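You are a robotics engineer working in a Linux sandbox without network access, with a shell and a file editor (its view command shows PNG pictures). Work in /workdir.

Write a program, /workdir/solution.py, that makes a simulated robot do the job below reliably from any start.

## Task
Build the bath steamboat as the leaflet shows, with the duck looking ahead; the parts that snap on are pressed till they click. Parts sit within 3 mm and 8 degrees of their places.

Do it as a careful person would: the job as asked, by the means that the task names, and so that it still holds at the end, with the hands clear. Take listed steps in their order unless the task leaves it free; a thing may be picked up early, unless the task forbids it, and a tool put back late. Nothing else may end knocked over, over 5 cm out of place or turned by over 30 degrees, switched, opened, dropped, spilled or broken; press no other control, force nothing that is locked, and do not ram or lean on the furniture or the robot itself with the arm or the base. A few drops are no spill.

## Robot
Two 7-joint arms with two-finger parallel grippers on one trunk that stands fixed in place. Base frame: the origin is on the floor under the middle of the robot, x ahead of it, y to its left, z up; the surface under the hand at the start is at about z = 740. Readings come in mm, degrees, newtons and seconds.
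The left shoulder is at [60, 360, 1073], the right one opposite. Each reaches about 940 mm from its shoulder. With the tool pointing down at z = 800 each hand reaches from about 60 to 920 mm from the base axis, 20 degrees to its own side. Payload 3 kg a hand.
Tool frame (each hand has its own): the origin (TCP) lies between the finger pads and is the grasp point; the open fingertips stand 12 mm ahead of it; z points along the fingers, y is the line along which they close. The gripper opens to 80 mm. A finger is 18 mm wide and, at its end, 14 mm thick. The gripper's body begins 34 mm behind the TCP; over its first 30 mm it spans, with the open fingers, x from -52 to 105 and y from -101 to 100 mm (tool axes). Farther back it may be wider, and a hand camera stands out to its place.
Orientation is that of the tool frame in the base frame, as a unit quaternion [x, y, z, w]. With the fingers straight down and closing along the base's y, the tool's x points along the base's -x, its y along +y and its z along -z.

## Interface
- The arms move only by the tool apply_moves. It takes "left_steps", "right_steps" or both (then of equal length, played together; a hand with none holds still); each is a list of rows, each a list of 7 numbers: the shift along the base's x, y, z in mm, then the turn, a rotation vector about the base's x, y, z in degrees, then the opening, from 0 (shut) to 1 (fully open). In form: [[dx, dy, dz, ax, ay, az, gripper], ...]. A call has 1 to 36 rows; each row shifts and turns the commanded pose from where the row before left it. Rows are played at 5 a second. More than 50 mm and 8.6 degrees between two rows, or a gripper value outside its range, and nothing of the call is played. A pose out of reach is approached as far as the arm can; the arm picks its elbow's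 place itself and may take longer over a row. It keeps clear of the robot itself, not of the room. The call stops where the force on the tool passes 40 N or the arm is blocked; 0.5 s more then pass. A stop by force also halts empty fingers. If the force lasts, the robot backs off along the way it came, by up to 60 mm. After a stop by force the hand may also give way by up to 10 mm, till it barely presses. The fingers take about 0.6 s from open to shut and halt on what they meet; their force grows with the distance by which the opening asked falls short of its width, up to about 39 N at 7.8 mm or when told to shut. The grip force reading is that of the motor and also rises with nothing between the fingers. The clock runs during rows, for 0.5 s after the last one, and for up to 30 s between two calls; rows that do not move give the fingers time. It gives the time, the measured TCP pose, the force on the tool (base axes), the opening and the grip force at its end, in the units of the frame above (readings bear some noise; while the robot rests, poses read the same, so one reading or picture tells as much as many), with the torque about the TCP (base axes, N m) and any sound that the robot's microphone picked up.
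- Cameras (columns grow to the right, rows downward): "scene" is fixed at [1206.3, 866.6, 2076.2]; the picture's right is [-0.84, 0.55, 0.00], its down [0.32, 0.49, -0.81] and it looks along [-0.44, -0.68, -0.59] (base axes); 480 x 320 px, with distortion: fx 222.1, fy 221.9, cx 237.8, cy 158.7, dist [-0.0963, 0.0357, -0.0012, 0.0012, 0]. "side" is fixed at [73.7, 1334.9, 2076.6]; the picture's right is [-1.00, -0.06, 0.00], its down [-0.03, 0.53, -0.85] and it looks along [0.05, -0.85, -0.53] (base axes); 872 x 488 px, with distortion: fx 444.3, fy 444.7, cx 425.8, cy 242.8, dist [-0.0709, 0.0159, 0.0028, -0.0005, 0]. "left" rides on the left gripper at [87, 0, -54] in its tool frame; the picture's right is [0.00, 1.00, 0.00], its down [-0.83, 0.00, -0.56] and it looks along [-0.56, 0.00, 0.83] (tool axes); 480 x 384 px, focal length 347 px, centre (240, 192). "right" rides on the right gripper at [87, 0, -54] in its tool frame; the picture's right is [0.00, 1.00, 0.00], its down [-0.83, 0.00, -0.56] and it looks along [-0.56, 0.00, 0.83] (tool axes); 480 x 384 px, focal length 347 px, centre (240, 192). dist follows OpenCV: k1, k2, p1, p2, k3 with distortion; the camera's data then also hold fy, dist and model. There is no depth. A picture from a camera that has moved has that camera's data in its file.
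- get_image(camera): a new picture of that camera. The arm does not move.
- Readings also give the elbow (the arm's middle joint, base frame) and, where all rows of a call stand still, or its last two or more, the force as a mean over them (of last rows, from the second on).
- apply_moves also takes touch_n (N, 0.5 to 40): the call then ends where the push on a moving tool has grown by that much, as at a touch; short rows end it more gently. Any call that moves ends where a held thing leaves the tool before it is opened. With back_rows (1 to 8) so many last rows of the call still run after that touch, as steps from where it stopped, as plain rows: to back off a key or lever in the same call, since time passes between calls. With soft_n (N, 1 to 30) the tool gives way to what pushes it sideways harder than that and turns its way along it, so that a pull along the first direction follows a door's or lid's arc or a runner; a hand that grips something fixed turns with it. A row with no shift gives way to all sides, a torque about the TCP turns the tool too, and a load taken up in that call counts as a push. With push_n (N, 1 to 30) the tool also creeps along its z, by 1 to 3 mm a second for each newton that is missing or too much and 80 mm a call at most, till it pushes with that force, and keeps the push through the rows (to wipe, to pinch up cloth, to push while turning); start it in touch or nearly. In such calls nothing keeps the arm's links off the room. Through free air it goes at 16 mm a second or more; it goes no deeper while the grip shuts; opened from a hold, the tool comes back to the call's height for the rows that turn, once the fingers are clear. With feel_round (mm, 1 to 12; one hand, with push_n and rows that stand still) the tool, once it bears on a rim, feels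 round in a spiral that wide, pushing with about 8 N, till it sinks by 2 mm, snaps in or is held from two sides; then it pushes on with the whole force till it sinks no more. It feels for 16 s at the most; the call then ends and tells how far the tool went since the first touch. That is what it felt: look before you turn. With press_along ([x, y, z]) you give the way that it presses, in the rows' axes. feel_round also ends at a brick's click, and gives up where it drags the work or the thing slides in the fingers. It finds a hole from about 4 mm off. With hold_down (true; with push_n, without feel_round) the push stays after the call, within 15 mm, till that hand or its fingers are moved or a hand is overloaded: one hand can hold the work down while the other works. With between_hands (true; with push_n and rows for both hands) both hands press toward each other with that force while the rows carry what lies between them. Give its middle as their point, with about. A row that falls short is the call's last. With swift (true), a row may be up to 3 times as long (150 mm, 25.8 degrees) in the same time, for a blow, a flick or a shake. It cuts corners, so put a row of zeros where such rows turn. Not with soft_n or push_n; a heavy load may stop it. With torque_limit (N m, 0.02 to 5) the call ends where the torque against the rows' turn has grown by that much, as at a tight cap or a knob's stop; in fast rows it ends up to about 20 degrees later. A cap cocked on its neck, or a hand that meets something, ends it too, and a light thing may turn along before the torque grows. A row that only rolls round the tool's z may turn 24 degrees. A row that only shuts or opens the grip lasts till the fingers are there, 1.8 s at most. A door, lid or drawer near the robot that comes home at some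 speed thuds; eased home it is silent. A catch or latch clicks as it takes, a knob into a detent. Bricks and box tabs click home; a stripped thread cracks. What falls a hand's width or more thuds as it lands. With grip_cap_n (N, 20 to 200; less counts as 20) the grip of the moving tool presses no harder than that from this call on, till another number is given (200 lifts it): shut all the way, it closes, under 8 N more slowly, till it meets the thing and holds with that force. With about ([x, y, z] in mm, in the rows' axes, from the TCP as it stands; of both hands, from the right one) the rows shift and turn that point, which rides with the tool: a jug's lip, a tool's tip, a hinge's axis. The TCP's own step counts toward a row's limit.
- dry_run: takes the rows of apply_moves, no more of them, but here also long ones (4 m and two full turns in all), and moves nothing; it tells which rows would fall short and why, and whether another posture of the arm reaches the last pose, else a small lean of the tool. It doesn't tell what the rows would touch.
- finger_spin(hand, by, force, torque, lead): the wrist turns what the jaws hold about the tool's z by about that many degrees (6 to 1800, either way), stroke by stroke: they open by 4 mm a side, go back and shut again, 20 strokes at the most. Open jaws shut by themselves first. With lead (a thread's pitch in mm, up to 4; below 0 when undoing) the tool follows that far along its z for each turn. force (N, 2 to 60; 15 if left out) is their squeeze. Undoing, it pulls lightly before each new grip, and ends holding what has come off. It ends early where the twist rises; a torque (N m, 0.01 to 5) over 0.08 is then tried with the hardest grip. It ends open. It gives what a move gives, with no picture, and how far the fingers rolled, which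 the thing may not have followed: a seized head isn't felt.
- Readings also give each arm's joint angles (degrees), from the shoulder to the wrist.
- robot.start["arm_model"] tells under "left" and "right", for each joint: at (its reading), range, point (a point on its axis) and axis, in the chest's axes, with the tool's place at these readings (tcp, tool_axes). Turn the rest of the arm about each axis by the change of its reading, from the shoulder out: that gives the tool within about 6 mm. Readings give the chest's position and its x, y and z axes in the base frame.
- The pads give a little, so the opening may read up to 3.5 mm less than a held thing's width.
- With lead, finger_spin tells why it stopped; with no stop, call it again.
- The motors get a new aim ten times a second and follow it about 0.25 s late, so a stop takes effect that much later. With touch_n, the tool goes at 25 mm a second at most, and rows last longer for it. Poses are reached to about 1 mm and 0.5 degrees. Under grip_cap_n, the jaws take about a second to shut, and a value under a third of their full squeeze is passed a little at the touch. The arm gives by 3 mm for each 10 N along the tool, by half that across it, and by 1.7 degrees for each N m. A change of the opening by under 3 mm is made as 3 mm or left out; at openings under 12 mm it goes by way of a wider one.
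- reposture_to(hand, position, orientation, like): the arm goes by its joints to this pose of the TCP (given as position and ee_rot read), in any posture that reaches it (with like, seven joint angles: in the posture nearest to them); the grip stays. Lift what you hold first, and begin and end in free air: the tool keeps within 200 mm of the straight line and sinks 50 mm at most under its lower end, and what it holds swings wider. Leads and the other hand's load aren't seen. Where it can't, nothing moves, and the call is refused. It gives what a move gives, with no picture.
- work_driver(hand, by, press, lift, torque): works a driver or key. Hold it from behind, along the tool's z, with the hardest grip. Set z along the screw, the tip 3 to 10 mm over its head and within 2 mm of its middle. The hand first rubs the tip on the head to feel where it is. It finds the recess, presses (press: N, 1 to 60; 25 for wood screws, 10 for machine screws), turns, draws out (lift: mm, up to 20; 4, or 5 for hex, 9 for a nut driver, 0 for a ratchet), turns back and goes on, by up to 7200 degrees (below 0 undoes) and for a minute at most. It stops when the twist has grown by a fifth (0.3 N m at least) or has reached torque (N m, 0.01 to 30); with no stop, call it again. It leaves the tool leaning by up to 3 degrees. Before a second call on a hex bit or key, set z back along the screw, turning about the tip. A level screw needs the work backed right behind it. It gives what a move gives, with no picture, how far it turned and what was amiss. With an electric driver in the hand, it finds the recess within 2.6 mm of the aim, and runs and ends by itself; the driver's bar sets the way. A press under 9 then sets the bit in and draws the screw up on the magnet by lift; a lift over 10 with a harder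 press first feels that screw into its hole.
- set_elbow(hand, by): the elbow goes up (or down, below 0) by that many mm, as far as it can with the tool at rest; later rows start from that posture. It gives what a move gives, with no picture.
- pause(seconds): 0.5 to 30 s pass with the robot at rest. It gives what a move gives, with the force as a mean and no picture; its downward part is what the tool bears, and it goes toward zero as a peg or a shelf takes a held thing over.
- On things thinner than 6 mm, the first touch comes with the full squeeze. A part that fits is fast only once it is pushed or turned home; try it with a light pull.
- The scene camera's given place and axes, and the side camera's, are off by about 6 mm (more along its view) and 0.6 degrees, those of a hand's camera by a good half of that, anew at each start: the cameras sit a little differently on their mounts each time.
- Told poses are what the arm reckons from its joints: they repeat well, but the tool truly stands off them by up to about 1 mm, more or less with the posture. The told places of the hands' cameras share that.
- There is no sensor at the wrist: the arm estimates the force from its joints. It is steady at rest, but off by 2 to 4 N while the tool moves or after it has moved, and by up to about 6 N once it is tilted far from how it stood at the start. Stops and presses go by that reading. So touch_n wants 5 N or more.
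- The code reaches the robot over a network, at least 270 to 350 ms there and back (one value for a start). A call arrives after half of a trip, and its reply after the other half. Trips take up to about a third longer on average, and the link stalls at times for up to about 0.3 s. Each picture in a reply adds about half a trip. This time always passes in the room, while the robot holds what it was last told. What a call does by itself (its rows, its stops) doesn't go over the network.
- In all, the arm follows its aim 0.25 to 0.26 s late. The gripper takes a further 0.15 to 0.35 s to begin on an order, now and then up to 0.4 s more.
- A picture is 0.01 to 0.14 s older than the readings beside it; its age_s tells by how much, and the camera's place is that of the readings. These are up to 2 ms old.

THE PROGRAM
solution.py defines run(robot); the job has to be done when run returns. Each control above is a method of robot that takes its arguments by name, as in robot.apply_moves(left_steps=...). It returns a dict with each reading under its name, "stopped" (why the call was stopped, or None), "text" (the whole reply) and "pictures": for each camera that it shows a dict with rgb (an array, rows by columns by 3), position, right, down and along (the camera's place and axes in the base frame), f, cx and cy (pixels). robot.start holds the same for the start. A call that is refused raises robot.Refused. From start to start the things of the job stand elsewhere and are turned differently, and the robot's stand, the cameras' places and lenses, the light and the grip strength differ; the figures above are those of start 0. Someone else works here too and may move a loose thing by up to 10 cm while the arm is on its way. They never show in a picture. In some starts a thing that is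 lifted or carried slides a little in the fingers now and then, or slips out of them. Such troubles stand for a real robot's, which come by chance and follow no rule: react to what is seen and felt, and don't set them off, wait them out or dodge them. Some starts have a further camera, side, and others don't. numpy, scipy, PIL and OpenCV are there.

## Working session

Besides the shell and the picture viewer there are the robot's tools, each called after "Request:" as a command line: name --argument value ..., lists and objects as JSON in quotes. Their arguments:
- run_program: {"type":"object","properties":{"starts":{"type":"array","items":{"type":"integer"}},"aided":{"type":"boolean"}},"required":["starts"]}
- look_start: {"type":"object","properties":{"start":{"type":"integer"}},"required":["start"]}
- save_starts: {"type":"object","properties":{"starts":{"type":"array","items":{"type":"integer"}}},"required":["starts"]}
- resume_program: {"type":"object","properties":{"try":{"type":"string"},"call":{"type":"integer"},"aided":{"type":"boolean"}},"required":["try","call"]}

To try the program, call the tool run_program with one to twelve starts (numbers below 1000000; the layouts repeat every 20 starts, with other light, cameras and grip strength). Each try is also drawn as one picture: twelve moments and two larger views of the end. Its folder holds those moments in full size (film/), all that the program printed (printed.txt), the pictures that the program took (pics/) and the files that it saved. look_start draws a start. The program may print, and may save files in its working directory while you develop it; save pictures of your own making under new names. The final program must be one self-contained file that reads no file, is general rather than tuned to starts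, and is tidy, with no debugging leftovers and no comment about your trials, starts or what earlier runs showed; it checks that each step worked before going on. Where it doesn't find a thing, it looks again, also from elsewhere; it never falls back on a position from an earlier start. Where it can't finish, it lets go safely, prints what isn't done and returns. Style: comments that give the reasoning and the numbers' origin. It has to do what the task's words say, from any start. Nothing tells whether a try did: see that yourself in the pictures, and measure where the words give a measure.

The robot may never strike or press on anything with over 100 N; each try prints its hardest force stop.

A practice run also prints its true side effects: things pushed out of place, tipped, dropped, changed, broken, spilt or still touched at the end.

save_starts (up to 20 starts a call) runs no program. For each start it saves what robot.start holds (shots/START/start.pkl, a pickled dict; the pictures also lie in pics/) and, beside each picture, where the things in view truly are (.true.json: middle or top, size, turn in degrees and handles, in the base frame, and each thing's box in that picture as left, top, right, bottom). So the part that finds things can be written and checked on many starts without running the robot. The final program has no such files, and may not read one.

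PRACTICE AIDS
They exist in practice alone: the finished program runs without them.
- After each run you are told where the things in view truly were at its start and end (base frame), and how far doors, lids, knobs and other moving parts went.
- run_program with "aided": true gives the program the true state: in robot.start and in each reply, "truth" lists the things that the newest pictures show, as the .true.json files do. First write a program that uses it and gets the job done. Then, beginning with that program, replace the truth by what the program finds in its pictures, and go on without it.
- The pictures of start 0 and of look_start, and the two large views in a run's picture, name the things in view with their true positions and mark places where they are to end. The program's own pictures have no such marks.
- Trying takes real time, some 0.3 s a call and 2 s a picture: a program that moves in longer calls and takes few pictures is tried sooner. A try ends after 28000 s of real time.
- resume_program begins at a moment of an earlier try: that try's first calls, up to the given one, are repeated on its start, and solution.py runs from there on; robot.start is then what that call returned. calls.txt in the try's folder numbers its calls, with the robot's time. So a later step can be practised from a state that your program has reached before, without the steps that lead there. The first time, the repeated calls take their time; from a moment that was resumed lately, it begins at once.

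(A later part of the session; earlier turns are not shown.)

```bash
cd /workdir && cat src/f_scene.py
```

```text
# ======================================================================================
# Keeping track of where everything is
# ======================================================================================

CLEAR = 28.0                  # air under the hand and its load while it travels
CLOSE = (6, 4, 2.5, 1.5, 1)   # the reaches of a fit to a thing whose place is known to a few mm
# The big and plain parts are looked for first, so that they can't be taken for the small ones.
SEARCH_ORDER = [DECK, CABIN, WHEEL, MOTOR, DUCK, HOUSE, ROOF, RING, *STACKS, WINDER, BALLAST, MAST]
# Rounds of looks over one arm's half of the table: the camera's x, its ys, its height and its lean outward.
SURVEYS = [(690, (490, 290, 90), 400, 7), (720, (580, 410, 240, 70), 330, 12), (560, (500, 300, 100), 330, 25)]
CAMERA_LEAN = 34              # the camera looks this far off the tool's z
# How a hand may be turned to look at something, best first: yaw from the arm's bearing, and pitch.
FROM_ABOVE = [(0, -25), (90, -30), (-90, -30), (0, -10), (150, -45), (0, 10), (0, 25)]
FROM_ASIDE = [(90, 0), (-70, 0), (45, 10), (-40, 20), (0, 30)]
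ACROSS = [(yaw, pitch) for pitch in (10, -5, 25) for yaw in (90, -90, 130, -130)]        # yaw from an earlier view


def aimed(target, yaw, pitch, distance):
    """The tool's pose from which its camera has the target in mid-picture."""
    R = turn(Z, yaw) @ turn(Y, -pitch) @ DOWN
    return shift(*(target - apply(R @ CAMERA, distance * Z))) @ R


def on_table(T):
    """The hull's pose T, set level and onto the table."""
    return shift(*T[:2, 3], TABLE) @ turn(Z, heading(T[:3, 0]))


class Scene:
    """The arms, the table and the places of the parts, with the looks that keep these up to date."""

    def __init__(self, robot):
        self.link = Link(robot)
        self.arms = [Arm(self.link, side) for side in ('left', 'right')]
        self.table = None
        self.places = {}            # of all parts but those that are held or lost
        self.sights = {}            # for each loose part, views that show it as it lies now
        self.lost = {}              # for each lost part, where it was last
        self.built = []

    def things(self, *without):
        return [(part, T) for part, T in self.places.items() if part not in without]

    def screens(self, *without):
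        """All that may hide a part, but for the fingers of the hand that looks."""
        held = [(arm.part, arm.tool @ inv(arm.grip.pose)) for arm in self.arms if arm.part not in (None, *without)]
        return self.table.trays + self.things(*without) + held

    def room(self, *without):
        return Room(self.table, self.things(*without))

    def other(self, arm):
        return self.arms[self.arms[0] is arm]

    def floor(self, points):
        """The height of what a loose part would lie on at these points: table, tray or boat."""
        if self.boat_heights is None:
            self.boat_heights = np.zeros(FINE.size)
            raise_heights(self.boat_heights, Boat(*self.built), self.places[HULL])
        return np.maximum(self.table.floor(points), self.boat_heights[FINE.index(points)])

    def may_lie_at(self, point):
        """Whatever looks like a part but is off the table or out of reach is something else."""
        return self.table.holds(point) and min(np.linalg.norm((point - arm.chain.shoulder)[:2]) for arm in self.arms) < 950

    def set_boat(self, T):
        self.places.update({part: T @ part.seat for part in (HULL, *self.built)})
        self.boat_heights = None

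    def set_loose(self, part, T, views):
        corners = apply(T, part.corners)
        self.places[part] = shift(z=max(0, (self.table.floor(corners) - corners[:, 2]).max())) @ T
        self.sights[part] = [view for view in views if off_centre(view, apply(T, part.middle)) < 0.85][:4]

    # ---- Getting about ----

    def park(self, arm):
        """Beside the robot, where the other arm never comes."""
        goal = shift(420, 540 * np.sign(arm.chain.shoulder[1]), TABLE + 280) @ DOWN
        if gap(arm.tool, goal)[0] > 20:
            self.travel(arm, goal)

    def fly(self, arm, goal):
        if not self.other(arm).part:
            self.park(self.other(arm))
        self.travel(arm, goal)

    def travel(self, arm, goal):
        """Takes the hand to a pose in free air: straight up, across above everything, and straight down."""
        arm.raise_elbow()
        joints = arm.chain.solve(goal[None])[0][0]
        way = arm.way_to(goal, joints)
        if self.table:
            load = apply(inv(arm.grip.pose), arm.part.skin(10)) if arm.part else np.zeros((0, 3))
            needed = way[:, 2, 3] + CLEAR - self.room().clearance(way, load)
            # No dips on the way, and some lead, since the arm cuts corners.
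            needed = cv2.dilate(needed[:, None], np.ones((5, 1)))[:, 0]
            arch = np.minimum(np.maximum.accumulate(needed), np.maximum.accumulate(needed[::-1])[::-1])
            way[:, 2, 3] = np.maximum(way[:, 2, 3], arch)
        step = 25 if arm.part else 40
        rows = [*line(arm.tool, way[0], step), way[0], *paced(way, step), way[-1], *line(way[-1], goal, step)]
        arm.must(arm.play(rows, rest=1))
        if max(gap(arm.tool, goal)) > 5:             # the arm's own choice of elbow has led it into a limit
            arm.go(shift(z=60) @ arm.tool)
            arm.reposture(shift(z=60) @ way[-1], joints)
        arm.settle(goal, within=2)

    def look_at(self, arms, target, distance, aims, facing=None):
        """A view of the target by the first of the aims (yaw, pitch) that is easy to reach; a list, empty if none is."""
        room, choices = self.room(), []
        for arm in arms:
            bearing = heading(target - arm.chain.shoulder) if facing is None else facing
            inward = np.sign(arm.chain.shoulder[1])
            tools = np.array([aimed(target, bearing + inward * yaw, pitch, distance) for yaw, pitch in aims])
            tools[:, 2, 3] += np.maximum(CLEAR - room.clearance(tools), 0)
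            costs = room.arm_costs(arm, tools) + 0.5 * np.arange(len(aims))
            choices.append((costs.min(), arm, tools[costs.argmin()]))
        cost, arm, tool = min(choices, key=lambda choice: choice[0])
        if np.isinf(cost):
            return []
        arm.opening = arm.opening if arm.part else WIDEST
        self.fly(arm, tool)
        return [arm.look()]

    # ---- Looking for things ----

    def survey(self, x, ys, height, lean):
        views = []
        for arm, side in zip(self.arms, BOTH):
            arm.opening = arm.opening if arm.part else WIDEST
            for y in ys:
                R = turn(Y, -lean) @ turn(Z, 90 * side) @ turn(Y, CAMERA_LEAN) @ DOWN
                tool = shift(x, y * side, TABLE + height) @ R @ shift(*-CAMERA[:3, 3])
                if arm.chain.solve(tool[None])[1][0] < 1:
                    self.fly(arm, tool)
                    views.append(arm.look())
            if arm.wood is None:
                arm.wood = wood_colour([view for view in views if view.arm is arm])
        return views

    def set_camera(self, arm, hull, surveyed):
        """Finds how the arm's camera truly sits on its mount, which is told to about 4 mm. Gives the hull's pose.

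        Views from three sides tell an error of the mount from an error of the hull's place."""
        views = [view for yaw in (-80, 0, 90) for view in self.look_at(
            [arm], apply(hull, HULL.middle), 260, [(yaw, 0), (yaw, 15), (yaw, -15), (yaw / 2, 15), (yaw / 2, 30)])]
        views += [view for view in surveyed if view.arm is arm and off_centre(view, hull[:3, 3]) < 1]
        for guess in [(0, 0), (0, -5), (0, 5), (-5, 0), (5, 0)]:
            arm.mount, arm.level = shift(*guess), np.eye(4)
            T, edges = fit(HULL, hull, views, near(hull, [20, 20, 3, 0.5, 0.5, 10]), (8, 8, 5, 3, 2, 1.5, 1.5), arm=arm)
            log('camera', arm.side, guess, difference(arm.mount, np.eye(4)), T[2, 3] - TABLE, edges * 100)
            if edges.min() > 0.5 and abs(T[2, 3] - TABLE) < 5:
                arm.level = shift(z=TABLE - T[2, 3])
                return arm.level @ T
        arm.mount = np.eye(4)
        raise Trouble('the views of the hull do not agree')

    def open_eyes(self):
        """Finds the hull, sets both cameras true on it, and finds all the rest."""
        views = []
        for survey in SURVEYS:
            views += self.survey(*survey)
            hull = search(HULL, views, [], lambda points: np.full(len(points), TABLE), lambda point: True)
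            if hull is not None:
                break
        else:
            raise Trouble('the hull is not to be seen')
        hull = on_table(hull)
        self.table, self.places = Table(views, hull), {}
        self.set_boat(hull)
        for arm in self.arms[::-1]:
            hull = self.set_camera(arm, hull, views)
        self.table = Table(views, hull)
        self.set_boat(hull)
        for part in SEARCH_ORDER:
            self.seek(part, views, fallen=False)
        for part in SEARCH_ORDER:
            if part not in self.places:
                self.find(part, views)

    def seek(self, part, views, fallen=True):
        if part is HULL:
            T = search(Boat(*self.built), views, self.screens(HULL, *self.built), self.table.floor, self.may_lie_at)
            if T is not None:
                self.set_boat(T)
        else:
            T = search(part, views, self.screens(part), self.floor, self.may_lie_at, fallen)
            if T is not None:
                self.set_loose(part, T, views)
        return T is not None

    def outlooks(self, spot):
        """Ever wider sets of new views: first round the spot where a thing was last, then of the whole table."""
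        if spot is not None:
            for aims, distance in ((FROM_ABOVE, 280), (FROM_ASIDE, 330)):
                for view in self.look_at(self.arms, spot * (X + Y) + TABLE * Z, distance, aims):
                    self.table.recover_tray(view, self.things(), spot)
                    yield [view]
        for survey in SURVEYS:
            yield self.survey(*survey)

    def lose(self, part, spot=None):
        self.lost[part] = apply(self.places[part], part.middle) if spot is None else spot
        if part is not HULL:
            self.places.pop(part, None)

    def find(self, part, views=()):
        """Looks for a part that is not where it was thought to be."""
        if part in self.places:
            self.lose(part)
        for views in itertools.chain([views], self.outlooks(self.lost.get(part))):
            if views and self.seek(part, views):
                log('found', part, self.places[part][:3, 3], self.places[part][2, :3], len(views))
                return
        raise Trouble(f'the {part.name} is not to be seen')

    # ---- Following things whose place is about known ----

    def follow(self, part, view):
        """Brings a loose part's place up to date with a new view. Gives whether it is still there."""
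        self.table.follow_trays(view, self.things())
        T0, views, others = self.places[part], [view, *self.sights[part]], self.screens(part)
        stuck = gap(T0, self.places[HULL] @ part.seat)[0] < 12          # part way into its seat, it rests on nothing
        T, edges = fit(part, T0, views, near(T0, [1, 1, 1, 3, 3, 5]) if stuck else resting(T0, part, self.floor), CLOSE, others)
        if edges[0] < 0.55 and not stuck:            # it may have been nudged since the older views were taken
            spot = apply(T0, part.middle)
            T0 = search(part, [view], others, self.floor, lambda point: np.linalg.norm(point - spot) < 30)
            nudged = T0 is not None and fit(part, T0, [view], resting(T0, part, self.floor), CLOSE[3:], others)
            if nudged and nudged[1][0] > edges[0] + 0.1:
                (T, edges), views = nudged, [view]
        matched = Evidence(view, part, others).weigh(T)[1]
        log('follow', part, T, self.places[part], edges, matched, view=view, others=others)
        if edges[0] + matched / 3 > 0.62:            # glare may take the colour, or shade the edges
            self.set_loose(part, T, views)
            return True
        return False

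    def inspect(self, part):
        """A close look at a loose part from above."""
        for view in self.look_at(self.arms, apply(self.places[part], part.middle), 190, FROM_ABOVE):
            self.track(part, view)

    def track(self, part, view):
        """Follows a loose part or the boat, and looks for it if it is gone. Gives whether it was still there."""
        there = self.follow_boat(view) if part is HULL else self.follow(part, view)
        if not there:
            self.find(part, [view])
        return there

    def follow_boat(self, view):
        """The same for the boat."""
        boat, others, upright = Boat(*self.built), self.screens(HULL, *self.built), on_table(self.places[HULL])
        for reaches in (CLOSE[1:], (14, 10, 8, *CLOSE)):
            T, edges = fit(boat, upright, [view], near(upright, [10, 10, 0.7, 0.3, 0.3, 6]), reaches, others)
            log('boat', boat, T, upright, edges, 0, view=view, others=others)
            if edges[0] > 0.45:
                self.set_boat(T)
                return True
        return False

    def in_hand(self, arm, view, guesses, doubt, frame, reaches=CLOSE[1:]):
        """Fits the held part from each of these poses. Gives the best score and the grip's pose that goes with it."""
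        other = self.other(arm)
        others = [(fingers(round(float(other.read('grip_width')))), other.tool)]
        T, edges = max((fit(arm.part, T0, [view], near(T0, doubt, frame), reaches, others) for T0 in guesses),
                       key=lambda found: found[1][0])
        log('held', arm.part, T, view.tool @ inv(arm.grip.pose), edges, 0, view=view, others=others)
        return edges[0], inv(T) @ view.tool

    def follow_held(self, arm, view):
        """Sees if the part has slid in the fingers.

        One view from so near tells depth and pitch badly, so the pose that was measured when the
        part was taken is kept unless another one suits the picture far better."""
        stays, _ = self.in_hand(arm, view, [view.tool @ inv(arm.grip.pose)], [0.3] * 6, view.tool, reaches=(1.5, 1))
        if stays < 0.55:
            down = unit(-view.tool[2, :3] * (X + Z))
            guesses = [view.tool @ shift(*slid * down) @ turn(Y, angle) @ inv(arm.grip.pose)
                       for slid in (0, 4, 8, 12) for angle in (0, -10, 10)]
            score, grip = self.in_hand(arm, view, guesses, [1.5, 0.5, 1.5, 1, 3, 1], view.tool)
            if score > stays + 0.15:
                log('SLID', difference(inv(grip), inv(arm.grip.pose)))
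                arm.grip.pose = grip

    def follow_flag(self, arm, view):
        """The mast can roll between the pads. Its flag shows no clear edges there, so its green is matched."""
        T, green = view.tool @ inv(arm.grip.pose), 1 + PALETTE.index('green')
        odds = Evidence(view, MAST, [], fallen=False).maps[green]
        score, roll = max((odds[view.paint([(MAST, T @ turn(Z, roll))]) == green].sum(), roll) for roll in range(-16, 17))
        log('flag', score, roll)
        if score > 60:                               # else the fingers hide it
            arm.grip.pose = turn(Z, -roll) @ arm.grip.pose
```

```bash
cd /workdir && cat src/g_job.py; cat dev/debug.py; cat dev/sum.py
```

```text
# ======================================================================================
# The job
# ======================================================================================

TOUCH = 8.0                   # N that count as a touch; the reading is off by up to 4 N in motion
NUDGE = 13.0                  # N that bring a part over the chamfer of its seat
PRESS = 32.0                  # N; push fits take up to about 25, and the robot stops by itself at 40
GIVE = 0.55                   # mm by which the aim has to run ahead of the tool for each N of push
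SNAP = 1.2                    # a part that snaps on rests this far above its seat till it is pressed
CRAMPED = 8.0                 # a part that costs more than this to take is first stroked to a better place


class Job(Scene):

    def __init__(self, robot):
        super().__init__(robot)
        self.failed = collections.defaultdict(list)          # for each part, the legs that have gone wrong
        self.lay = {}                                        # for each part, how it lay when it was last taken

    def planner_for(self, arm, *goals):
        """A planner for the part that this arm holds."""
        T = pose(arm.tool[:3, 3], self.lay[arm.part][:3, :3])
        return Planner(self.room(), self.arms, arm.part, T, *goals or [[T]])

    # ---- Taking and leaving ----

    def approach(self, arm, goal, within=2.5):
        """The last stretch to a grip, in a straight line and ready to stop at a touch."""
        before = goal @ shift(z=-14)
        arm.must(arm.go(before, step=12, touch_n=TOUCH + 4))
        arm.settle(before)
        stopped = arm.go(goal, step=3, touch_n=TOUCH, rest=1)
        log('approach', difference(arm.tool, goal), stopped)
        if gap(arm.tool, goal)[0] > within:
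            raise Trouble('the fingers meet something on their way to the part')

    def close(self, arm, part, grip, T):
        """Shuts the fingers on a part that is at T. If they catch it otherwise than planned, they let go on the spot."""
        opening = arm.opening
        arm.set_opening(0)
        width = arm.read('grip_width')
        log('close', width, grip.width)
        if not max(grip.width - 4.5, 0.6 * grip.width) < width < grip.width + 3:
            self.let_go(arm, opening)
            raise Trouble(f'the fingers have closed to {width:.0f} mm, not on the {part.name}')
        # Closing brings the part to the middle and squares it, but does not move it along the pads.
        off = (inv(T @ grip.start) @ arm.tool)[:3, 3] * (X + Z)
        arm.part, arm.grip = part, as_grips(grip)[0]
        arm.grip.pose = grip.pose @ shift(*off)
        self.places.pop(part, None)

    def let_go(self, arm, opening, back=BACK):
        arm.part = None
        arm.set_opening(opening)
        slowly = arm.tool @ shift(z=-12)
        arm.must(arm.play([*line(arm.tool, slowly, 4), *line(slowly, arm.tool @ shift(z=-back), 15)], rest=1))

    def make_room(self, part):
        """Strokes a part out of a tight or far place. Gives whether there was a way to."""
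        self.inspect(part)
        strokes = Strokes(self.room(part), self.arms, part, self.places[part])
        arm, stroke = strokes.arm, strokes.best()
        log('stroke', part, stroke and np.r_[stroke[:2], stroke[2][:3, 3], stroke[3][:3, 3] - stroke[2][:3, 3], angle_between(stroke[2][:3, 2], -Z), stroke.drags])
        if stroke is None:
            return False
        _, arm.opening, start, end, drags = stroke
        way = (end - start)[:3, 3]
        self.fly(arm, start @ shift(z=-BACK))
        self.approach(arm, start, within=10)
        pressed = shift(z=-6 * GIVE * drags) @ arm.tool
        self.lose(part, apply(self.places[part], part.middle) + way / 2)
        arm.play([pressed, *line(pressed, shift(*way) @ pressed, 4)], touch_n=2 * TOUCH)
        clear = shift(*6 * Z - 3 * unit(way)) @ arm.tool
        arm.must(arm.play([clear, *line(clear, clear @ shift(z=-BACK), 15)]))
        self.find(part)
        return True

    def plan_pick(self, part, goals):
        for strokes_left in range(4, -1, -1):
            planner = Planner(self.room(part), self.arms, part, self.places[part], *goals())
            leg = planner.first_leg(self.failed[part])
            log('plan', part, leg, self.places[part])
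            if leg.arm and planner.taking < CRAMPED or part is HULL or not (strokes_left and self.make_room(part)):
                break
        if leg.arm is None:
            self.lose(part)
            raise Trouble(f'no way is seen to take the {part.name}')
        return leg

    def pick(self, part, goals):
        """Takes a part from where it lies. Gives the leg that this begins."""
        def cost_now():
            coming = as_grips(leg.grip)
            coming.pose, coming.width = coming.start, coming.span
            return self.room(part).costs([arm], self.places[part][None], coming).min()

        # The plan is made anew till a look from just above the grip bears it out.
        for _ in range(6):
            leg = self.plan_pick(part, goals)
            arm = leg.arm
            planned, hover = cost_now(), self.places[part] @ leg.grip.start @ shift(z=-BACK)
            arm.opening = min(leg.grip.span + 30, WIDEST)
            self.fly(arm, hover)
            if self.track(part, arm.look()):
                goal = self.places[part] @ leg.grip.start
                if cost_now() < planned + 1.5 and max(gap(goal @ shift(z=-BACK), hover)) < 15:
                    break
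        else:
            raise Trouble(f'the {part.name} does not stay where it is seen')
        arm.set_opening(self.room(part).finger_costs(goal[None], np.array([leg.grip.span]))[1][0])
        arm.must(arm.go(goal @ shift(z=-BACK)))
        # From here on the part may get pushed; if the grip fails, it is looked for anew and taken otherwise.
        T = self.lay[part] = self.places[part]
        self.failed[part].append(leg)
        self.lose(part)
        self.approach(arm, goal)
        self.close(arm, part, leg.grip, T)
        self.failed[part].pop()
        # The part still lies on the same side, so one view tells where it has been pushed, and whether it has squared.
        view, twist = arm.look(), gap(leg.grip.start, leg.grip.pose)[1]
        squared, pushed = view.tool @ inv(arm.grip.pose), 0.7 + twist / 10
        guesses = [nudge(squared, share * difference(T, squared)) for share in (0, 0.5, 1)[:1 + 2 * (twist > 3)]]
        arm.grip.pose = self.in_hand(arm, view, guesses, [pushed, pushed, 0.2, 0.4, 0.4, 2 * pushed], np.eye(4))[1]
        slowly = shift(z=15) @ arm.tool
        arm.must(arm.play([*line(arm.tool, slowly, 4), *line(slowly, shift(z=40) @ arm.tool, 12)], rest=1))
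        self.follow_held(arm, arm.look())
        return leg

    def hand_over(self, giver, planner, grip):
        """Passes the held part to the other hand, which takes it with this grip. Gives that hand's arm."""
        part, taker = giver.part, self.other(giver)
        self.fly(giver, planner.meeting(giver, giver.grip.pose, grip.pose) @ giver.grip.pose)
        first = giver.look()
        self.follow_held(giver, first)
        T = giver.tool @ inv(giver.grip.pose)
        taker.opening = min(grip.width + 2 * HAND_GAP + 20, WIDEST)
        self.fly(taker, T @ grip.pose @ shift(z=-BACK - 100))
        for back in (BACK, 28):
            taker.must(taker.go(T @ grip.pose @ shift(z=-back), step=20, rest=1))
            view = taker.look()
            T, edges = fit(part, T, [view, first], near(T, [3, 3, 3, 4, 4, 4]), CLOSE, first.screens)
            log('hand', part, T, giver.tool @ inv(giver.grip.pose), edges, 0, view=view, others=first.screens)
            if back == BACK:
                taker.set_opening(grip.width + 2 * HAND_GAP)
            elif edges[0] < 0.4:
                raise Trouble(f'the {part.name} does not sit in the fingers as it was taken')
        self.approach(taker, T @ grip.pose)
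        self.close(taker, part, grip, T)
        self.let_go(giver, giver.grip.width + 2 * HAND_GAP, BACK + 100)
        self.park(giver)
        view = taker.look()
        taker.grip.pose = self.in_hand(taker, view, [view.tool @ inv(taker.grip.pose)], [0.5, 0.5, 0.5, 2, 1, 2], view.tool)[1]
        return taker

    def put_down(self, arm, T):
        """Lays the held part down at T, by touch."""
        part = arm.part
        self.fly(arm, shift(z=45) @ T @ arm.grip.pose)
        self.follow_held(arm, arm.look())
        goal = T @ arm.grip.pose
        if not arm.go(shift(z=10) @ goal, step=10, touch_n=TOUCH + 4):
            arm.settle(shift(z=10) @ goal)
            arm.go(shift(z=-1.5) @ goal, step=2, touch_n=6, rest=1)
        T = arm.tool @ inv(arm.grip.pose)
        log('put', part, difference(arm.tool, goal))
        opening = self.room().finger_costs(arm.tool[None], np.array([arm.grip.width]))[1][0]
        self.set_boat(T) if part is HULL else self.set_loose(part, T, [])
        self.let_go(arm, opening)
        self.track(part, arm.look())

    # ---- Putting a part on ----

    def seat_seen(self, part, view):
        """Where a part belongs, going by the boat and more closely by the part that it goes onto."""
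        if not self.follow_boat(view):
            self.seek(HULL, [view])
            raise Trouble('the boat is not where it was')
        host = STEPS[part].host
        T = self.places[host]
        if host is not HULL:
            T, edges = fit(host, T, [view], near(T, [0.7, 0.7, 0.2, 0.2, 0.2, 1.5]), CLOSE[2:], self.screens(host))
            log('host', host, T, self.places[host], edges, 0, view=view, others=self.screens(host))
        return T @ inv(host.seat) @ part.seat

    def clicks_missing(self):
        """How many of the built parts that snap on are not clicked home: a pop tells that one has sprung off."""
        return sum(STEPS[part].snaps for part in self.built) - self.link.heard['snap'] + self.link.heard['pop']

    def line_up(self, arm, seat, height, aside=(0, 0)):
        """Looks at the held part and its seat, and brings it to so high above going in. Gives the seat's pose."""
        part, view = arm.part, arm.look()
        self.follow_held(arm, view)
        if part is MAST:
            self.follow_flag(arm, view)
        seat = part.twin_near(self.seat_seen(part, view), seat)
        goal = seat @ arm.grip.pose
        if np.isinf(self.room().finger_costs(shift(z=3) @ goal[None], np.array([arm.grip.width]))[0][0]):
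            raise Trouble(f'the {part.name} has slid too far in the fingers')
        over = shift(z=STEPS[part].depth + height) @ goal @ shift(*aside)
        arm.must(arm.go(over, step=8, touch_n=TOUCH + 4))
        arm.settle(over, within=0.5)
        return seat

    def put_on(self, arm, seat):
        """Brings the held part to its seat and, if it is one that snaps, presses it home."""
        part, step = arm.part, STEPS[arm.part]
        self.fly(arm, shift(z=step.depth + 35) @ seat @ arm.grip.pose)
        seat = self.line_up(arm, seat, 12)
        snaps_before = self.link.heard['snap']
        # A part that comes down on a rim is lifted and tried again, then a little aside: first along
        # the tool's x, since that is the camera's depth and the fingers do not centre the part that way.
        for aside in [(0, 0), (0, 0), (1.5, 0), (-1.5, 0), (3, 0), (0, 1.2), (0, -1.2), (-3, 0)]:
            seat = self.line_up(arm, seat, 3, aside)
            level = (seat @ arm.grip.pose)[2, 3]
            if self.push_in(arm, level, step) or self.link.heard['snap'] > snaps_before:
                break
            arm.must(arm.go(shift(z=level + step.depth + 12 - arm.tool[2, 3]) @ arm.tool, step=4, rest=1))
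        else:
            raise Trouble(f'the {part.name} does not go in')
        opening = self.room().finger_costs(shift(z=1) @ arm.tool[None], np.array([arm.grip.width]))[1][0]
        self.set_loose(part, seat, [])
        if step.snaps and self.link.heard['snap'] > snaps_before:
            self.built.append(part)
        self.let_go(arm, opening)
        self.check_seated(part, arm.look())

    def push_in(self, arm, level, step):
        """Lowers the tool to this level and pushes as hard as the held part needs. Gives whether that has gone in."""
        def left():
            return arm.tool[2, 3] - level

        def force():
            if self.clicks_missing() < 0 or not step.snaps and left() < 2.5:
                return -np.inf
            # A jam that gives way under the full force would slam the part home from afar.
            return np.interp(left(), [2.5, 5], [PRESS, NUDGE]) if step.snaps else NUDGE
        arm.go(shift(z=-left() - step.snaps) @ arm.tool, step=2, touch_n=TOUCH if step.snaps else 6, rest=1)
        log('peck', arm.part, round(left(), 1), arm.read('wrist_force'))
        arm.bear_down(force, level - 6)
        log('press', arm.part, round(left(), 1), arm.read('wrist_force'), left() < 3 + SNAP * step.snaps, self.clicks_missing())
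        return left() < max(3 + SNAP * step.snaps, 0.4 * step.depth)

    def check_seated(self, part, view):
        """Counts a part as built if it has clicked or is seen in its seat, else takes it for loose."""
        def sits(within, turned, doubt):
            """Along its line of sight, a view leaves the part's place in doubt by so many mm."""
            T, edges = fit(part, seat, views, near(seat, [2, 2, 2, 3, 3, 8]), CLOSE, self.screens(part))
            log('seated', part, T, seat, edges, 0, view=views[0], others=self.screens(part))
            off, sight = T[:3, 3] - seat[:3, 3], unit(T[:3, 3] - view.camera[:3, 3])
            off -= sight * np.clip(off @ sight, -doubt, doubt)
            self.set_loose(part, T, views) if edges.max() > 0.45 else self.lose(part, seat[:3, 3])
            angle = angle_between(T[:3, 2], seat[:3, 2]) if part.round else gap(T, seat)[1]
            return part in self.places and np.linalg.norm(off) < within and angle < turned

        self.follow_boat(view)
        views, seat = [view], part.twin_near(self.places[HULL] @ part.seat, self.places[part])
        if not sits(2, 5, doubt=6) and part not in self.built:
            self.places[part] = seat
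            views += self.look_at([view.arm], apply(seat, part.middle), 190, ACROSS, heading(view.camera[:3, 2]))
            if not sits(2.8 + 2 * STEPS[part].snaps, 7, doubt=2):
                raise Trouble(f'the {part.name} does not sit right')
        self.built += [part] * (part not in self.built)
        self.set_boat(self.places[HULL])

    def press_top(self, part):
        """Presses on top of a part that is on the boat, with the fingertips."""
        room, T = self.room(part), self.places[part]
        top = apply(T, [*HOLDS[part][0].point[:2], part.corners[:, 2].max()])
        tools = np.array([shift(*top + 15 * Z) @ turn(Z, yaw) @ DOWN for yaw in range(0, 360, 15)])
        # The tips are set 8 mm apart, so that they bear on the walls of the open wheelhouse.
        costs = room.palm_costs(tools) + room.finger_costs(tools, np.full(len(tools), 4))[0]
        costs = [costs + room.arm_costs(arm, tools) for arm in self.arms]
        if np.isfinite(costs).any():
            which, k = np.unravel_index(np.argmin(costs), np.shape(costs))
            arm, above = self.arms[which], tools[k] @ shift(z=-BACK)
            arm.opening = 8
            self.fly(arm, above)
            self.approach(arm, tools[k])
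            arm.go(shift(z=-16) @ arm.tool, step=2, touch_n=TOUCH, rest=1)
            arm.bear_down(lambda: PRESS if self.clicks_missing() > 0 else -np.inf, arm.tool[2, 3] - 6)
            log('top', part, difference(arm.tool, tools[k]), self.clicks_missing())
            arm.must(arm.go(above, step=10, rest=1))

    def mend(self):
        """While a click is missing, presses the boat's topmost parts, and with them those that they stand on."""
        snapped = [part for part in self.built if STEPS[part].snaps]
        for part in snapped[::-1]:
            if self.clicks_missing() > 0 and all(STEPS[other].host is not part for other in snapped):
                self.check_boat()
                self.press_top(part)
        if self.clicks_missing() > 0:
            raise Trouble('a part on the boat has not clicked home')

    # ---- The whole ----

    def bring(self, part, goals):
        """Takes a part to one of the goals, with as many changes of grip as that needs."""
        for _ in range(6):
            if part not in self.places:
                self.find(part)
            first = self.pick(part, goals)
            arm, grip = first.arm, first.grip
            for _ in range(3):
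                planner = self.planner_for(arm, *goals())
                leg = planner.held_leg(arm, grip)
                log('plan', part, leg, arm.tool @ inv(arm.grip.pose))
                if leg.kind != 'hand':
                    break
                arm, grip = self.hand_over(arm, planner, leg.goal), leg.goal
            if leg.kind != 'home' and first.kind != 'table':
                self.failed[part].append(first)
            if leg.kind == 'home':
                return self.put_down(arm, shift(z=1) @ leg.goal) if part is HULL else self.put_on(arm, leg.goal)
            if leg.kind != 'table':
                raise Trouble(f'the {part.name} is held awkwardly')
            self.put_down(arm, leg.goal)
        raise Trouble(f'no good grip on the {part.name} is found')

    def free_hands(self):
        """Draws the hands out of whatever they are at, and lays down what they hold."""
        self.link.call('pause', seconds=1)
        for arm in self.arms:
            if arm.has_lost_part:
                self.lose(arm.part, arm.tool[:3, 3])
                arm.part = None
        for arm in self.arms:
            other = self.other(arm)
            beside_other = gap(arm.tool, other.tool)[0] < 150
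            if (other.part or not arm.part) and (beside_other or self.room().clearance(arm.tool[None])[0] < 0):
                width = arm.read('grip_width')
                self.let_go(arm, width + 2 * HAND_GAP * (arm.opening < width - 2), BACK + 100 * beside_other)
        for arm in self.arms:
            if arm.part:
                arm.must(arm.go(shift(z=30) @ arm.tool, step=6, rest=1))
                self.put_down(arm, self.planner_for(arm).aside(arm))

    def insist(self, step, *arguments, tries=8):
        """Tries a step till it works. After a mishap the hands are freed and the boat is looked at anew."""
        for attempt in range(tries):
            try:
                if attempt and self.table:
                    self.free_hands()
                    self.check_boat()
                return step(*arguments)
            except (Trouble, ValueError, LookupError, cv2.error) as trouble:      # a freak picture may upset the sums
                print(f'Mishap: {trouble}.')
                log('TROUBLE', str(trouble) if isinstance(trouble, Trouble) else print(traceback.format_exc()[-700:]))
        raise Trouble(f'{tries} tries have failed')

    def check_boat(self):
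        if HULL not in self.places:
            self.places[HULL] = shift(*self.lost[HULL][:2], TABLE)
            self.find(HULL)
        for view in self.look_at(self.arms, apply(self.places[HULL], HULL.middle), 280, FROM_ABOVE):
            self.track(HULL, view)

    def berth(self):
        """Moves the hull to where it is easier to work on, if that is worth the risk."""
        room = self.room(HULL)
        spots, costs, stay = berths(room, self.arms, self.places)
        if Planner(room, self.arms, HULL, self.places[HULL], spots, costs).first_leg(self.failed[HULL]).cost < stay:
            self.bring(HULL, lambda: (spots, costs))

    def add(self, part):
        if part not in self.built:
            self.bring(part, lambda: (self.places[HULL] @ part.seat @ part.twins,))
        self.mend()

    def recheck(self, part):
        """Looks once more at a part that only lies in its seat, and puts it back if it has been knocked."""
        if part in self.built:
            for view in self.look_at(self.arms, apply(self.places[part], part.middle), 190, FROM_ASIDE):
                self.built.remove(part)
                self.check_seated(part, view)
        self.add(part)

    def build(self):
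        self.insist(self.open_eyes, tries=3)
        log('state', self)
        self.insist(self.berth)
        for part in STEPS:
            log('state', self)
            self.insist(self.add, part)
        for part in (WHEEL, MAST):
            log('state', self)
            self.insist(self.recheck, part)

    def withdraw(self):
        self.free_hands()
        for arm in self.arms:
            self.park(arm)


def run(robot):
    job = Job(robot)
    try:
        job.build()
        print('The boat is built.')
    except Trouble as trouble:
        print(f'Giving up: {trouble}. Not done:', ', '.join(part.name for part in STEPS if part not in job.built) or 'a click')
    try:
        job.insist(job.withdraw, tries=3)
    except Trouble:
        print('The hands could not be drawn clear.')


# ---- development only ----
import pickle, time, traceback
np.set_printoptions(precision=1, suppress=True, linewidth=250)
_D = dict(n=0, truth=[], time=0, crops=[], t0=time.time(), pic=-1, rec=[])
_NAMES = {'hull':'boat hull','ballast':'ballast bar','motor':'clockwork motor','wheel':'paddle wheel','mast':'flag mast','ring':'life ring','winder':'wing winder','deck':'boat deck','cabin':'boat cabin','stack':'smokestack','wheelhouse':'wheelhouse','roof':'wheelhouse roof','duck':'duck captain','boat':'boat hull'}
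class _Spy:
    def __init__(s, r): s.r = r; s.start = r.start; s.Refused = r.Refused
    def __getattr__(s, name):
        def call(**kw):
            reply = getattr(s.r, name)(**kw); _D['n'] += 1; _D['time'] = reply.get('time', _D['time'])
            if name == 'get_image': _D['truth'] = reply.get('truth') or []
            if 'left_position' in reply: _D.setdefault('joints', []).append((_D['n'], name, *[np.array(reply[f'{a}_{k}']) for a in ('left', 'right') for k in ('joint angles', 'position', 'ee_rot')]))
            if reply.get('heard'): _say('   heard', reply['heard'])
            st = reply.get('stopped')
            if st and 'as much as was asked' not in st: _say('   STOP', st[:150])
            return reply
        return call
def _say(*a):
    with open('log.txt', 'a') as f: print(f"{_D['n']:3d} {_D['time']:4.0f}s", *a, file=f)
def _crop(v, shape, T, others, out=200):
    e = Edges(v, shape, T, 3, [*v.screens, *others])
    c = v.project(apply(T, shape.corners)); lo, hi = np.maximum(c.min(0), 0), np.minimum(c.max(0), v.size); m = (lo + hi) / 2; r = max((hi - lo).max() / 2, 5) + 14
    k = out / (2 * r); A = np.array([[k, 0, -(m[0] - r) * k], [0, k, -(m[1] - r) * k]])
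    im = (255 * (cv2.warpAffine(v.rgb, A, (out, out), flags=cv2.INTER_CUBIC) / 255.) ** .8).astype(np.uint8)
    if len(e.pixel):
        for p, q in zip(e.pixel, e.misses(T, .8)[1]): cv2.circle(im, tuple(np.int32((p - (m - r)) * k * 8)), 6, (0, 255, 0) if q > .3 else (255, 0, 255), -1, cv2.LINE_AA, 3)
    return cv2.imencode('.jpg', im, [1, 90])[1]
def _vs_truth(part, T):
    c = apply(T, (HULL if part.name == 'boat' else part).middle); ts = [t for t in _D['truth'] if t['name'] == _NAMES[part.name]]
    if not ts: return ''
    t = min(ts, key=lambda t: np.linalg.norm(c - t['centre']))
    return f"| err {c - t['centre']} yaw {(heading(T[:3, 0]) - t['yaw'] + 90) % 180 - 90:.0f} tilt {angle_between(T[:3, 2], Z):.0f}/{t['tilt']}"
_ALL = [HULL, *STEPS]
def _dump(job):
    d = dict(job.table.__dict__); d['trays'] = [T for _, T in job.table.trays]
    if _D.get('table') is not job.table: pickle.dump({k: v.astype('f2') if k == 'inland' else v.astype('f') if getattr(v, 'dtype', 0) == float else v for k, v in d.items() if k not in ('heights', 'ground')}, open('table.pkl', 'wb')); _D['table'] = job.table
    _D.setdefault('states', {})[_D['n']] = dict(trays=d['trays'], places={_ALL.index(p): T for p, T in job.places.items()}, built=[_ALL.index(p) for p in job.built], arms=[{k: getattr(a, k) for k in ('mount', 'level', 'wood', 'offsets')} for a in job.arms])
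    pickle.dump(_D['states'], open('states.pkl', 'wb'))
def _restore(job, folder, n):
    t = job.table = Table.__new__(Table); t.__dict__ = pickle.load(open(folder + '/table.pkl', 'rb')); t.trays = list(zip(TRAYS.values(), t.trays)); t.inland = t.inland.astype('f')
    if 'bare' not in t.__dict__: t.bare = np.minimum(t.ground, TABLE); t.rise = np.where(t.heights - t.ground > 20, t.heights - t.ground, 0)
    t._map_trays()
    S = pickle.load(open(folder + '/states.pkl', 'rb')); n = max(k for k in S if k <= n); s = S[n]
    if 'trays' in s: t.trays = list(zip(TRAYS.values(), s['trays'])); t._map_trays()
    job.places = {_ALL[k]: T for k, T in s['places'].items()}; job.built = [_ALL[k] for k in s['built']]; job.sights = {p: [] for p in job.places}; job.set_boat(job.places[HULL])
    for a, d in zip(job.arms, s['arms']): a.__dict__.update(d)
    return n
def log(kind, *a, view=None, others=()):
    if kind == 'state': return _dump(a[0]), _say('state', len(a[0].built))
    if view is not None:
        part, T, T0, edges, matched = a
        d = difference(T, T0); d[:3] = apply(T, part.middle) - apply(T0, part.middle)
        if kind == 'held': d = np.r_[d[:3] @ view.tool[:3, :3], d[3:] @ view.tool[:3, :3]]
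        _say(kind, part.name, view.arm.side[0], d, 'e', np.round(edges * 100).astype(int), f'm{matched * 100:.0f}', _vs_truth(part, T))
        _D['crops'].append((_D['n'], kind, part.name, _crop(view, part, T, others)))
        _D['rec'].append(dict(n=_D['n'], kind=kind, name=part.name, T=T, T0=T0, camera=view.camera, tool=view.tool, opening=view.opening, side=view.arm.side, wood=view.arm.wood, truth=_D['truth'], others=[(getattr(s, 'name', None), P) for s, P in others]))
    elif kind == 'plan':
        part, leg, T = a
        if leg.arm is None: return _say('plan', part.name, 'NONE', T[:3, 3], T[2, :3])
        t = T @ leg.grip.start
        _say('plan', part.name, leg.arm.side[0], leg.kind, f'c{leg.cost:.1f} w{leg.grip.width:.0f} tilt{angle_between(t[:3, 2], -Z):.0f} tw{gap(leg.grip.start, leg.grip.pose)[1]:.0f}', 'at', T[:3, 3].round(), f"real {time.time() - _D['t0']:.0f}s")
    else:
        _say(kind, *[x.name if isinstance(x, Part) else (x or '')[:40] if x is None or isinstance(x, str) else x for x in a])
_run = run
def run(robot):
    try: _run(_Spy(robot))
    except Exception: _say(traceback.format_exc()); print(traceback.format_exc()[-500:])
    finally: pickle.dump(_D.get('joints'), open('joints.pkl', 'wb')); pickle.dump((_D['crops'], _D['rec']), open('crops.pkl', 'wb')); _say('END real', time.time() - _D['t0'], 'cpu', time.process_time(), 'MB', __import__('resource').getrusage(0).ru_maxrss // 1024)
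import sys,re,glob
# compact summary of logs: python dev/sum.py 013 [start]
for d in sorted(glob.glob(f'runs/{sys.argv[1]}_start{sys.argv[2] if len(sys.argv)>2 else "*"}'),key=lambda d:int(d.split('start')[1])):
    out=[]; last=None
    for l in open(d+'/log.txt'):
        w=l.split()
        if len(w)<3 or not w[0].isdigit():
            if 'Error' in l or 'Trouble:' in l: out.append(l.strip()[:110])
            continue
        n,k=w[0],w[2]; t=re.sub(r'\s+',' ',' '.join(w[2:])).replace('[ ','[')
        if k=='plan':
            if w[3]!=last: out.append(f'\n  {w[3][:7]}@{n}'); last=w[3]; prev=None
            if w[4]=='NONE': out.append('NONE'); continue
            key=(w[4],w[5],w[7])
            if key!=prev and (w[5]!='home' or float(w[6][1:])>3): out.append(f'{w[4]}-{w[5]}{w[6][1:]}{w[7]}'+(w[9] if w[9] not in('tw0','tw1','tw2') else ''))
            prev=key
        elif k=='peck': peck=w[4]
        elif k=='press':
            if w[-2]!='True' or w[-1] not in('0','-1') or (w[-1]=='0' and w[3] in('deck','duck','winder','cabin','stack','wheelhouse','roof')): out.append(f'peck@{n}:{peck}>{w[4]}')
        elif k=='approach':
            if 'stopped' in t: out.append(f'touch@{n}')
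        elif k=='heard':
            if w[3]!='snap': out.append(f'{t}@{n}')
        elif k in('camera','flag','strokes','tray','state','follow','held','boat','host','hand','close','put','seated','Traceback'): pass
        elif k=='END': out.append(f'END {w[1]} real {float(w[4]):.0f} cpu {float(w[6]):.0f} {w[-1]}MB')
        else: out.append(f'<{n} {t[:90]}>')
    s=' '.join(out); s=re.sub(r'\n  \w+@\d+ (?=\n)','',s); s=re.sub(r'\n  \w+@\d+ (?=\n)','',s)
    print(d.split('_')[1]+':',s.replace('\n  ','| '))
```

```bash
cd /workdir && mkdir -p bak/v6 && cp src/*.py bak/v6/ && cat dev/ed.py && grep -n '.\{121,\}' src/*.py | grep -v ': *log(' | cut -c1-230; python -m pyflakes --version 2>&1 | head -1; python -m pycodestyle --version 2>&1 | head -1
```

```text
def sub(f,a,b,n=1):
    f='/workdir/src/'+f if '/' not in f else f
    s=open(f).read(); assert s.count(a)>=1,(f,a); assert n==0 or s.count(a)==1,('many',f,a); open(f,'w').write(s.replace(a,b))
def block(f,start,end,new):
    """replace from the line that has start up to (not including) end"""
    f='/workdir/src/'+f if '/' not in f else f
    s=open(f).read(); assert s.count(start)==1,(f,start,s.count(start)); i=s.index(start); j=s.index(end,i+len(start)) if end else len(s); open(f,'w').write(s[:i]+new+s[j:])
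src/b_parts.py:193:         BALLAST: [Hold((0, 0, 8), Y, 20, lead=4), Hold((0, 0, 8), X, 50, 1, lead=4), Hold((0, 0, 8), Z, 16, 2, lead=4)],
src/b_parts.py:211:        return box((-half_x - fuller, half_x + fuller), side * (opening / 2 + np.array([inner - fuller, outer + fuller])), [z])
src/c_see.py:211:                rows.append(np.c_[step_slopes(rate, points, T[:3, 3]), mount, np.kron(np.eye(len(views))[k], rate), miss]
src/c_seek.py:51:        """For the part at T: the evidence (in mm² of sure pixels), the share of pixels that match, and the share seen."""
src/c_table.py:94:                found, edges = fit(rim, T, [view], near(T, [15, 15, 0.05, 0.02, 0.02, 8]), (40, 30, 20, 12, 6, 4, 2.5, 1.5), others)
src/d_arm.py:128:            stopped = self.link.call('apply_moves', **{self.side + '_steps': rows[first:first + 36]}, **options)['stopped']
src/d_arm.py:159:        while self.read('wrist_force')[2] < force() and self.tool[2, 3] > lowest and aimed_by < top - self.tool[2, 3] + 26:
src/e_plan.py:14:    (side * x, z) for side in BOTH for x, z in ((3, 2), (3, 5.5), (3, 8), (5, 5.5), (5, 7.5), (5, 9), (6.5, 7), (6.5, 9.5))])
src/e_plan.py:68:                cost, number = hold.cost + bool(twist) + excess(np.degrees(skew), 22) + excess(8 - margin, 4), next(count)
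src/e_plan.py:69:                grips += [(aim @ backs[k], hold.width, twisted @ aim @ backs[k], max(spans[k] - 0.8, hold.width), cost[k], number)
src/e_plan.py:85:        self.maps = np.array([np.maximum(table.ground + 0.3, cv2.dilate(standing, FINE.disc(margin)) + min(margin, 3) * 0.7)
src/e_plan.py:221:        self.rests = [pose(axes=T[:3, :3]) if T[2, :3] @ part.twin_near(rest, T)[2, :3] > 0.8 else rest for rest in rests]
src/e_plan.py:224:        """For each grip: the cost if the closing fingers turn the part against a rim or a neighbour, which it then shoves."""
src/e_plan.py:225:        turns, which = np.unique((self.grips.start @ np.linalg.inv(self.grips.pose)).round(3) + 0.0, axis=0, return_inverse=True)
src/e_plan.py:226:        above = self.room.headroom(self.start @ np.array([np.eye(4), *turns]), self.part.skin(3), [self.room.heights])[0]
src/e_plan.py:271:            some = so_far.min(0) + toll + bool(toll) * (REGRASP if kind == 'table' and leg.kind == 'hand' else 1) < leg.cost
src/e_plan.py:286:        costs = self.room.costs(self.arms, shift(z=0 if presses else 1.2) @ self.goals, grips)        # it may drop the last bit
src/e_plan.py:306:        places = np.array([laid(self.part, rest, spot, yaw) for spot in spots for yaw in range(0, 360, 30)]).reshape(-1, 4, 4)
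src/e_plan.py:329:        spots = np.array(list(itertools.product(range(600, 800, 60), range(-240, 241, 60), TABLE + np.array([80, 120, 170]))))
src/e_plan.py:331:        safety = excess(120 - self.room.table.inland[at], 25) + excess(50 - self.room.free[at], 50) + (spots[:, 2] - TABLE) / 80
src/e_plan.py:393:        tools, openings = dice.choice(self.turns, count, p=self.odds / self.odds.sum()), dice.choice([4, 4, 40, WIDEST], count)
src/e_plan.py:394:        ways, far = unit(dice.normal(size=(count, 3)) * (X + Y)), dice.uniform(15, self.longest_drag if drags else 90, count)
src/e_plan.py:396:        touch = dice.choice(self.ridges, count) if drags else dice.choice(skin, count) + dice.normal(size=(count, 3)) * (5, 5, 0)
src/e_plan.py:397:        tips = np.c_[-8.8 * np.sign(tools[:, 2, 0].round(3)), dice.choice(BOTH, count) * (openings / 2 + 7), np.full(count, 12)]
src/e_plan.py:406:            return np.min([room.headroom(moved(run), FINGER_CLOUD, room.maps[1:2], openings)[0] for run in runs], axis=0)
src/e_plan.py:409:            good = (headroom(*np.linspace(0, far, 4)) > 1) & (room.headroom(tools, FINGER_CLOUD, [self.tops], openings)[0] > -1)
src/e_plan.py:421:            touch += sideways * (np.ma.clip(np.zeros(count), aside.min(1), aside.max(1)).filled(0) - (sideways * (touch - self.middle)).sum(1))[:, None]
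src/e_plan.py:423:        gains[good] = np.min([self.gains(touch[good] + off * np.cross(Z, ways[good]), ways[good] * far[good, None], drags)
src/e_plan.py:427:        costs = ((excess(angle_between(tools[:, :3, 2], -Z), 70) + first / 20 + far / 100 - gains * (0.4 if drags else 1))[good]
src/e_plan.py:436:        skin, lever, step = (np.atleast_2d(points) @ [1, 1j, 0] for points in (self.skin - self.middle, touches - self.middle, shifts / 12))
src/f_scene.py:66:        return self.table.holds(point) and min(np.linalg.norm((point - arm.chain.shoulder)[:2]) for arm in self.arms) < 950
src/f_scene.py:111:        """A view of the target by the first of the aims (yaw, pitch) that is easy to reach; a list, empty if none is."""
src/f_scene.py:226:        T, edges = fit(part, T0, views, near(T0, [1, 1, 1, 3, 3, 5]) if stuck else resting(T0, part, self.floor), CLOSE, others)
src/f_scene.py:291:        score, roll = max((odds[view.paint([(MAST, T @ turn(Z, roll))]) == green].sum(), roll) for roll in range(-16, 17))
src/g_job.py:40:        """Shuts the fingers on a part that is at T. If they catch it otherwise than planned, they let go on the spot."""
src/g_job.py:154:        taker.grip.pose = self.in_hand(taker, view, [view.tool @ inv(taker.grip.pose)], [0.5, 0.5, 0.5, 2, 1, 2], view.tool)[1]
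src/g_job.py:402:        print(f'Giving up: {trouble}. Not done:', ', '.join(part.name for part in STEPS if part not in job.built) or 'a click')
python3.13: No module named pyflakes
python3.13: No module named pycodestyle
```

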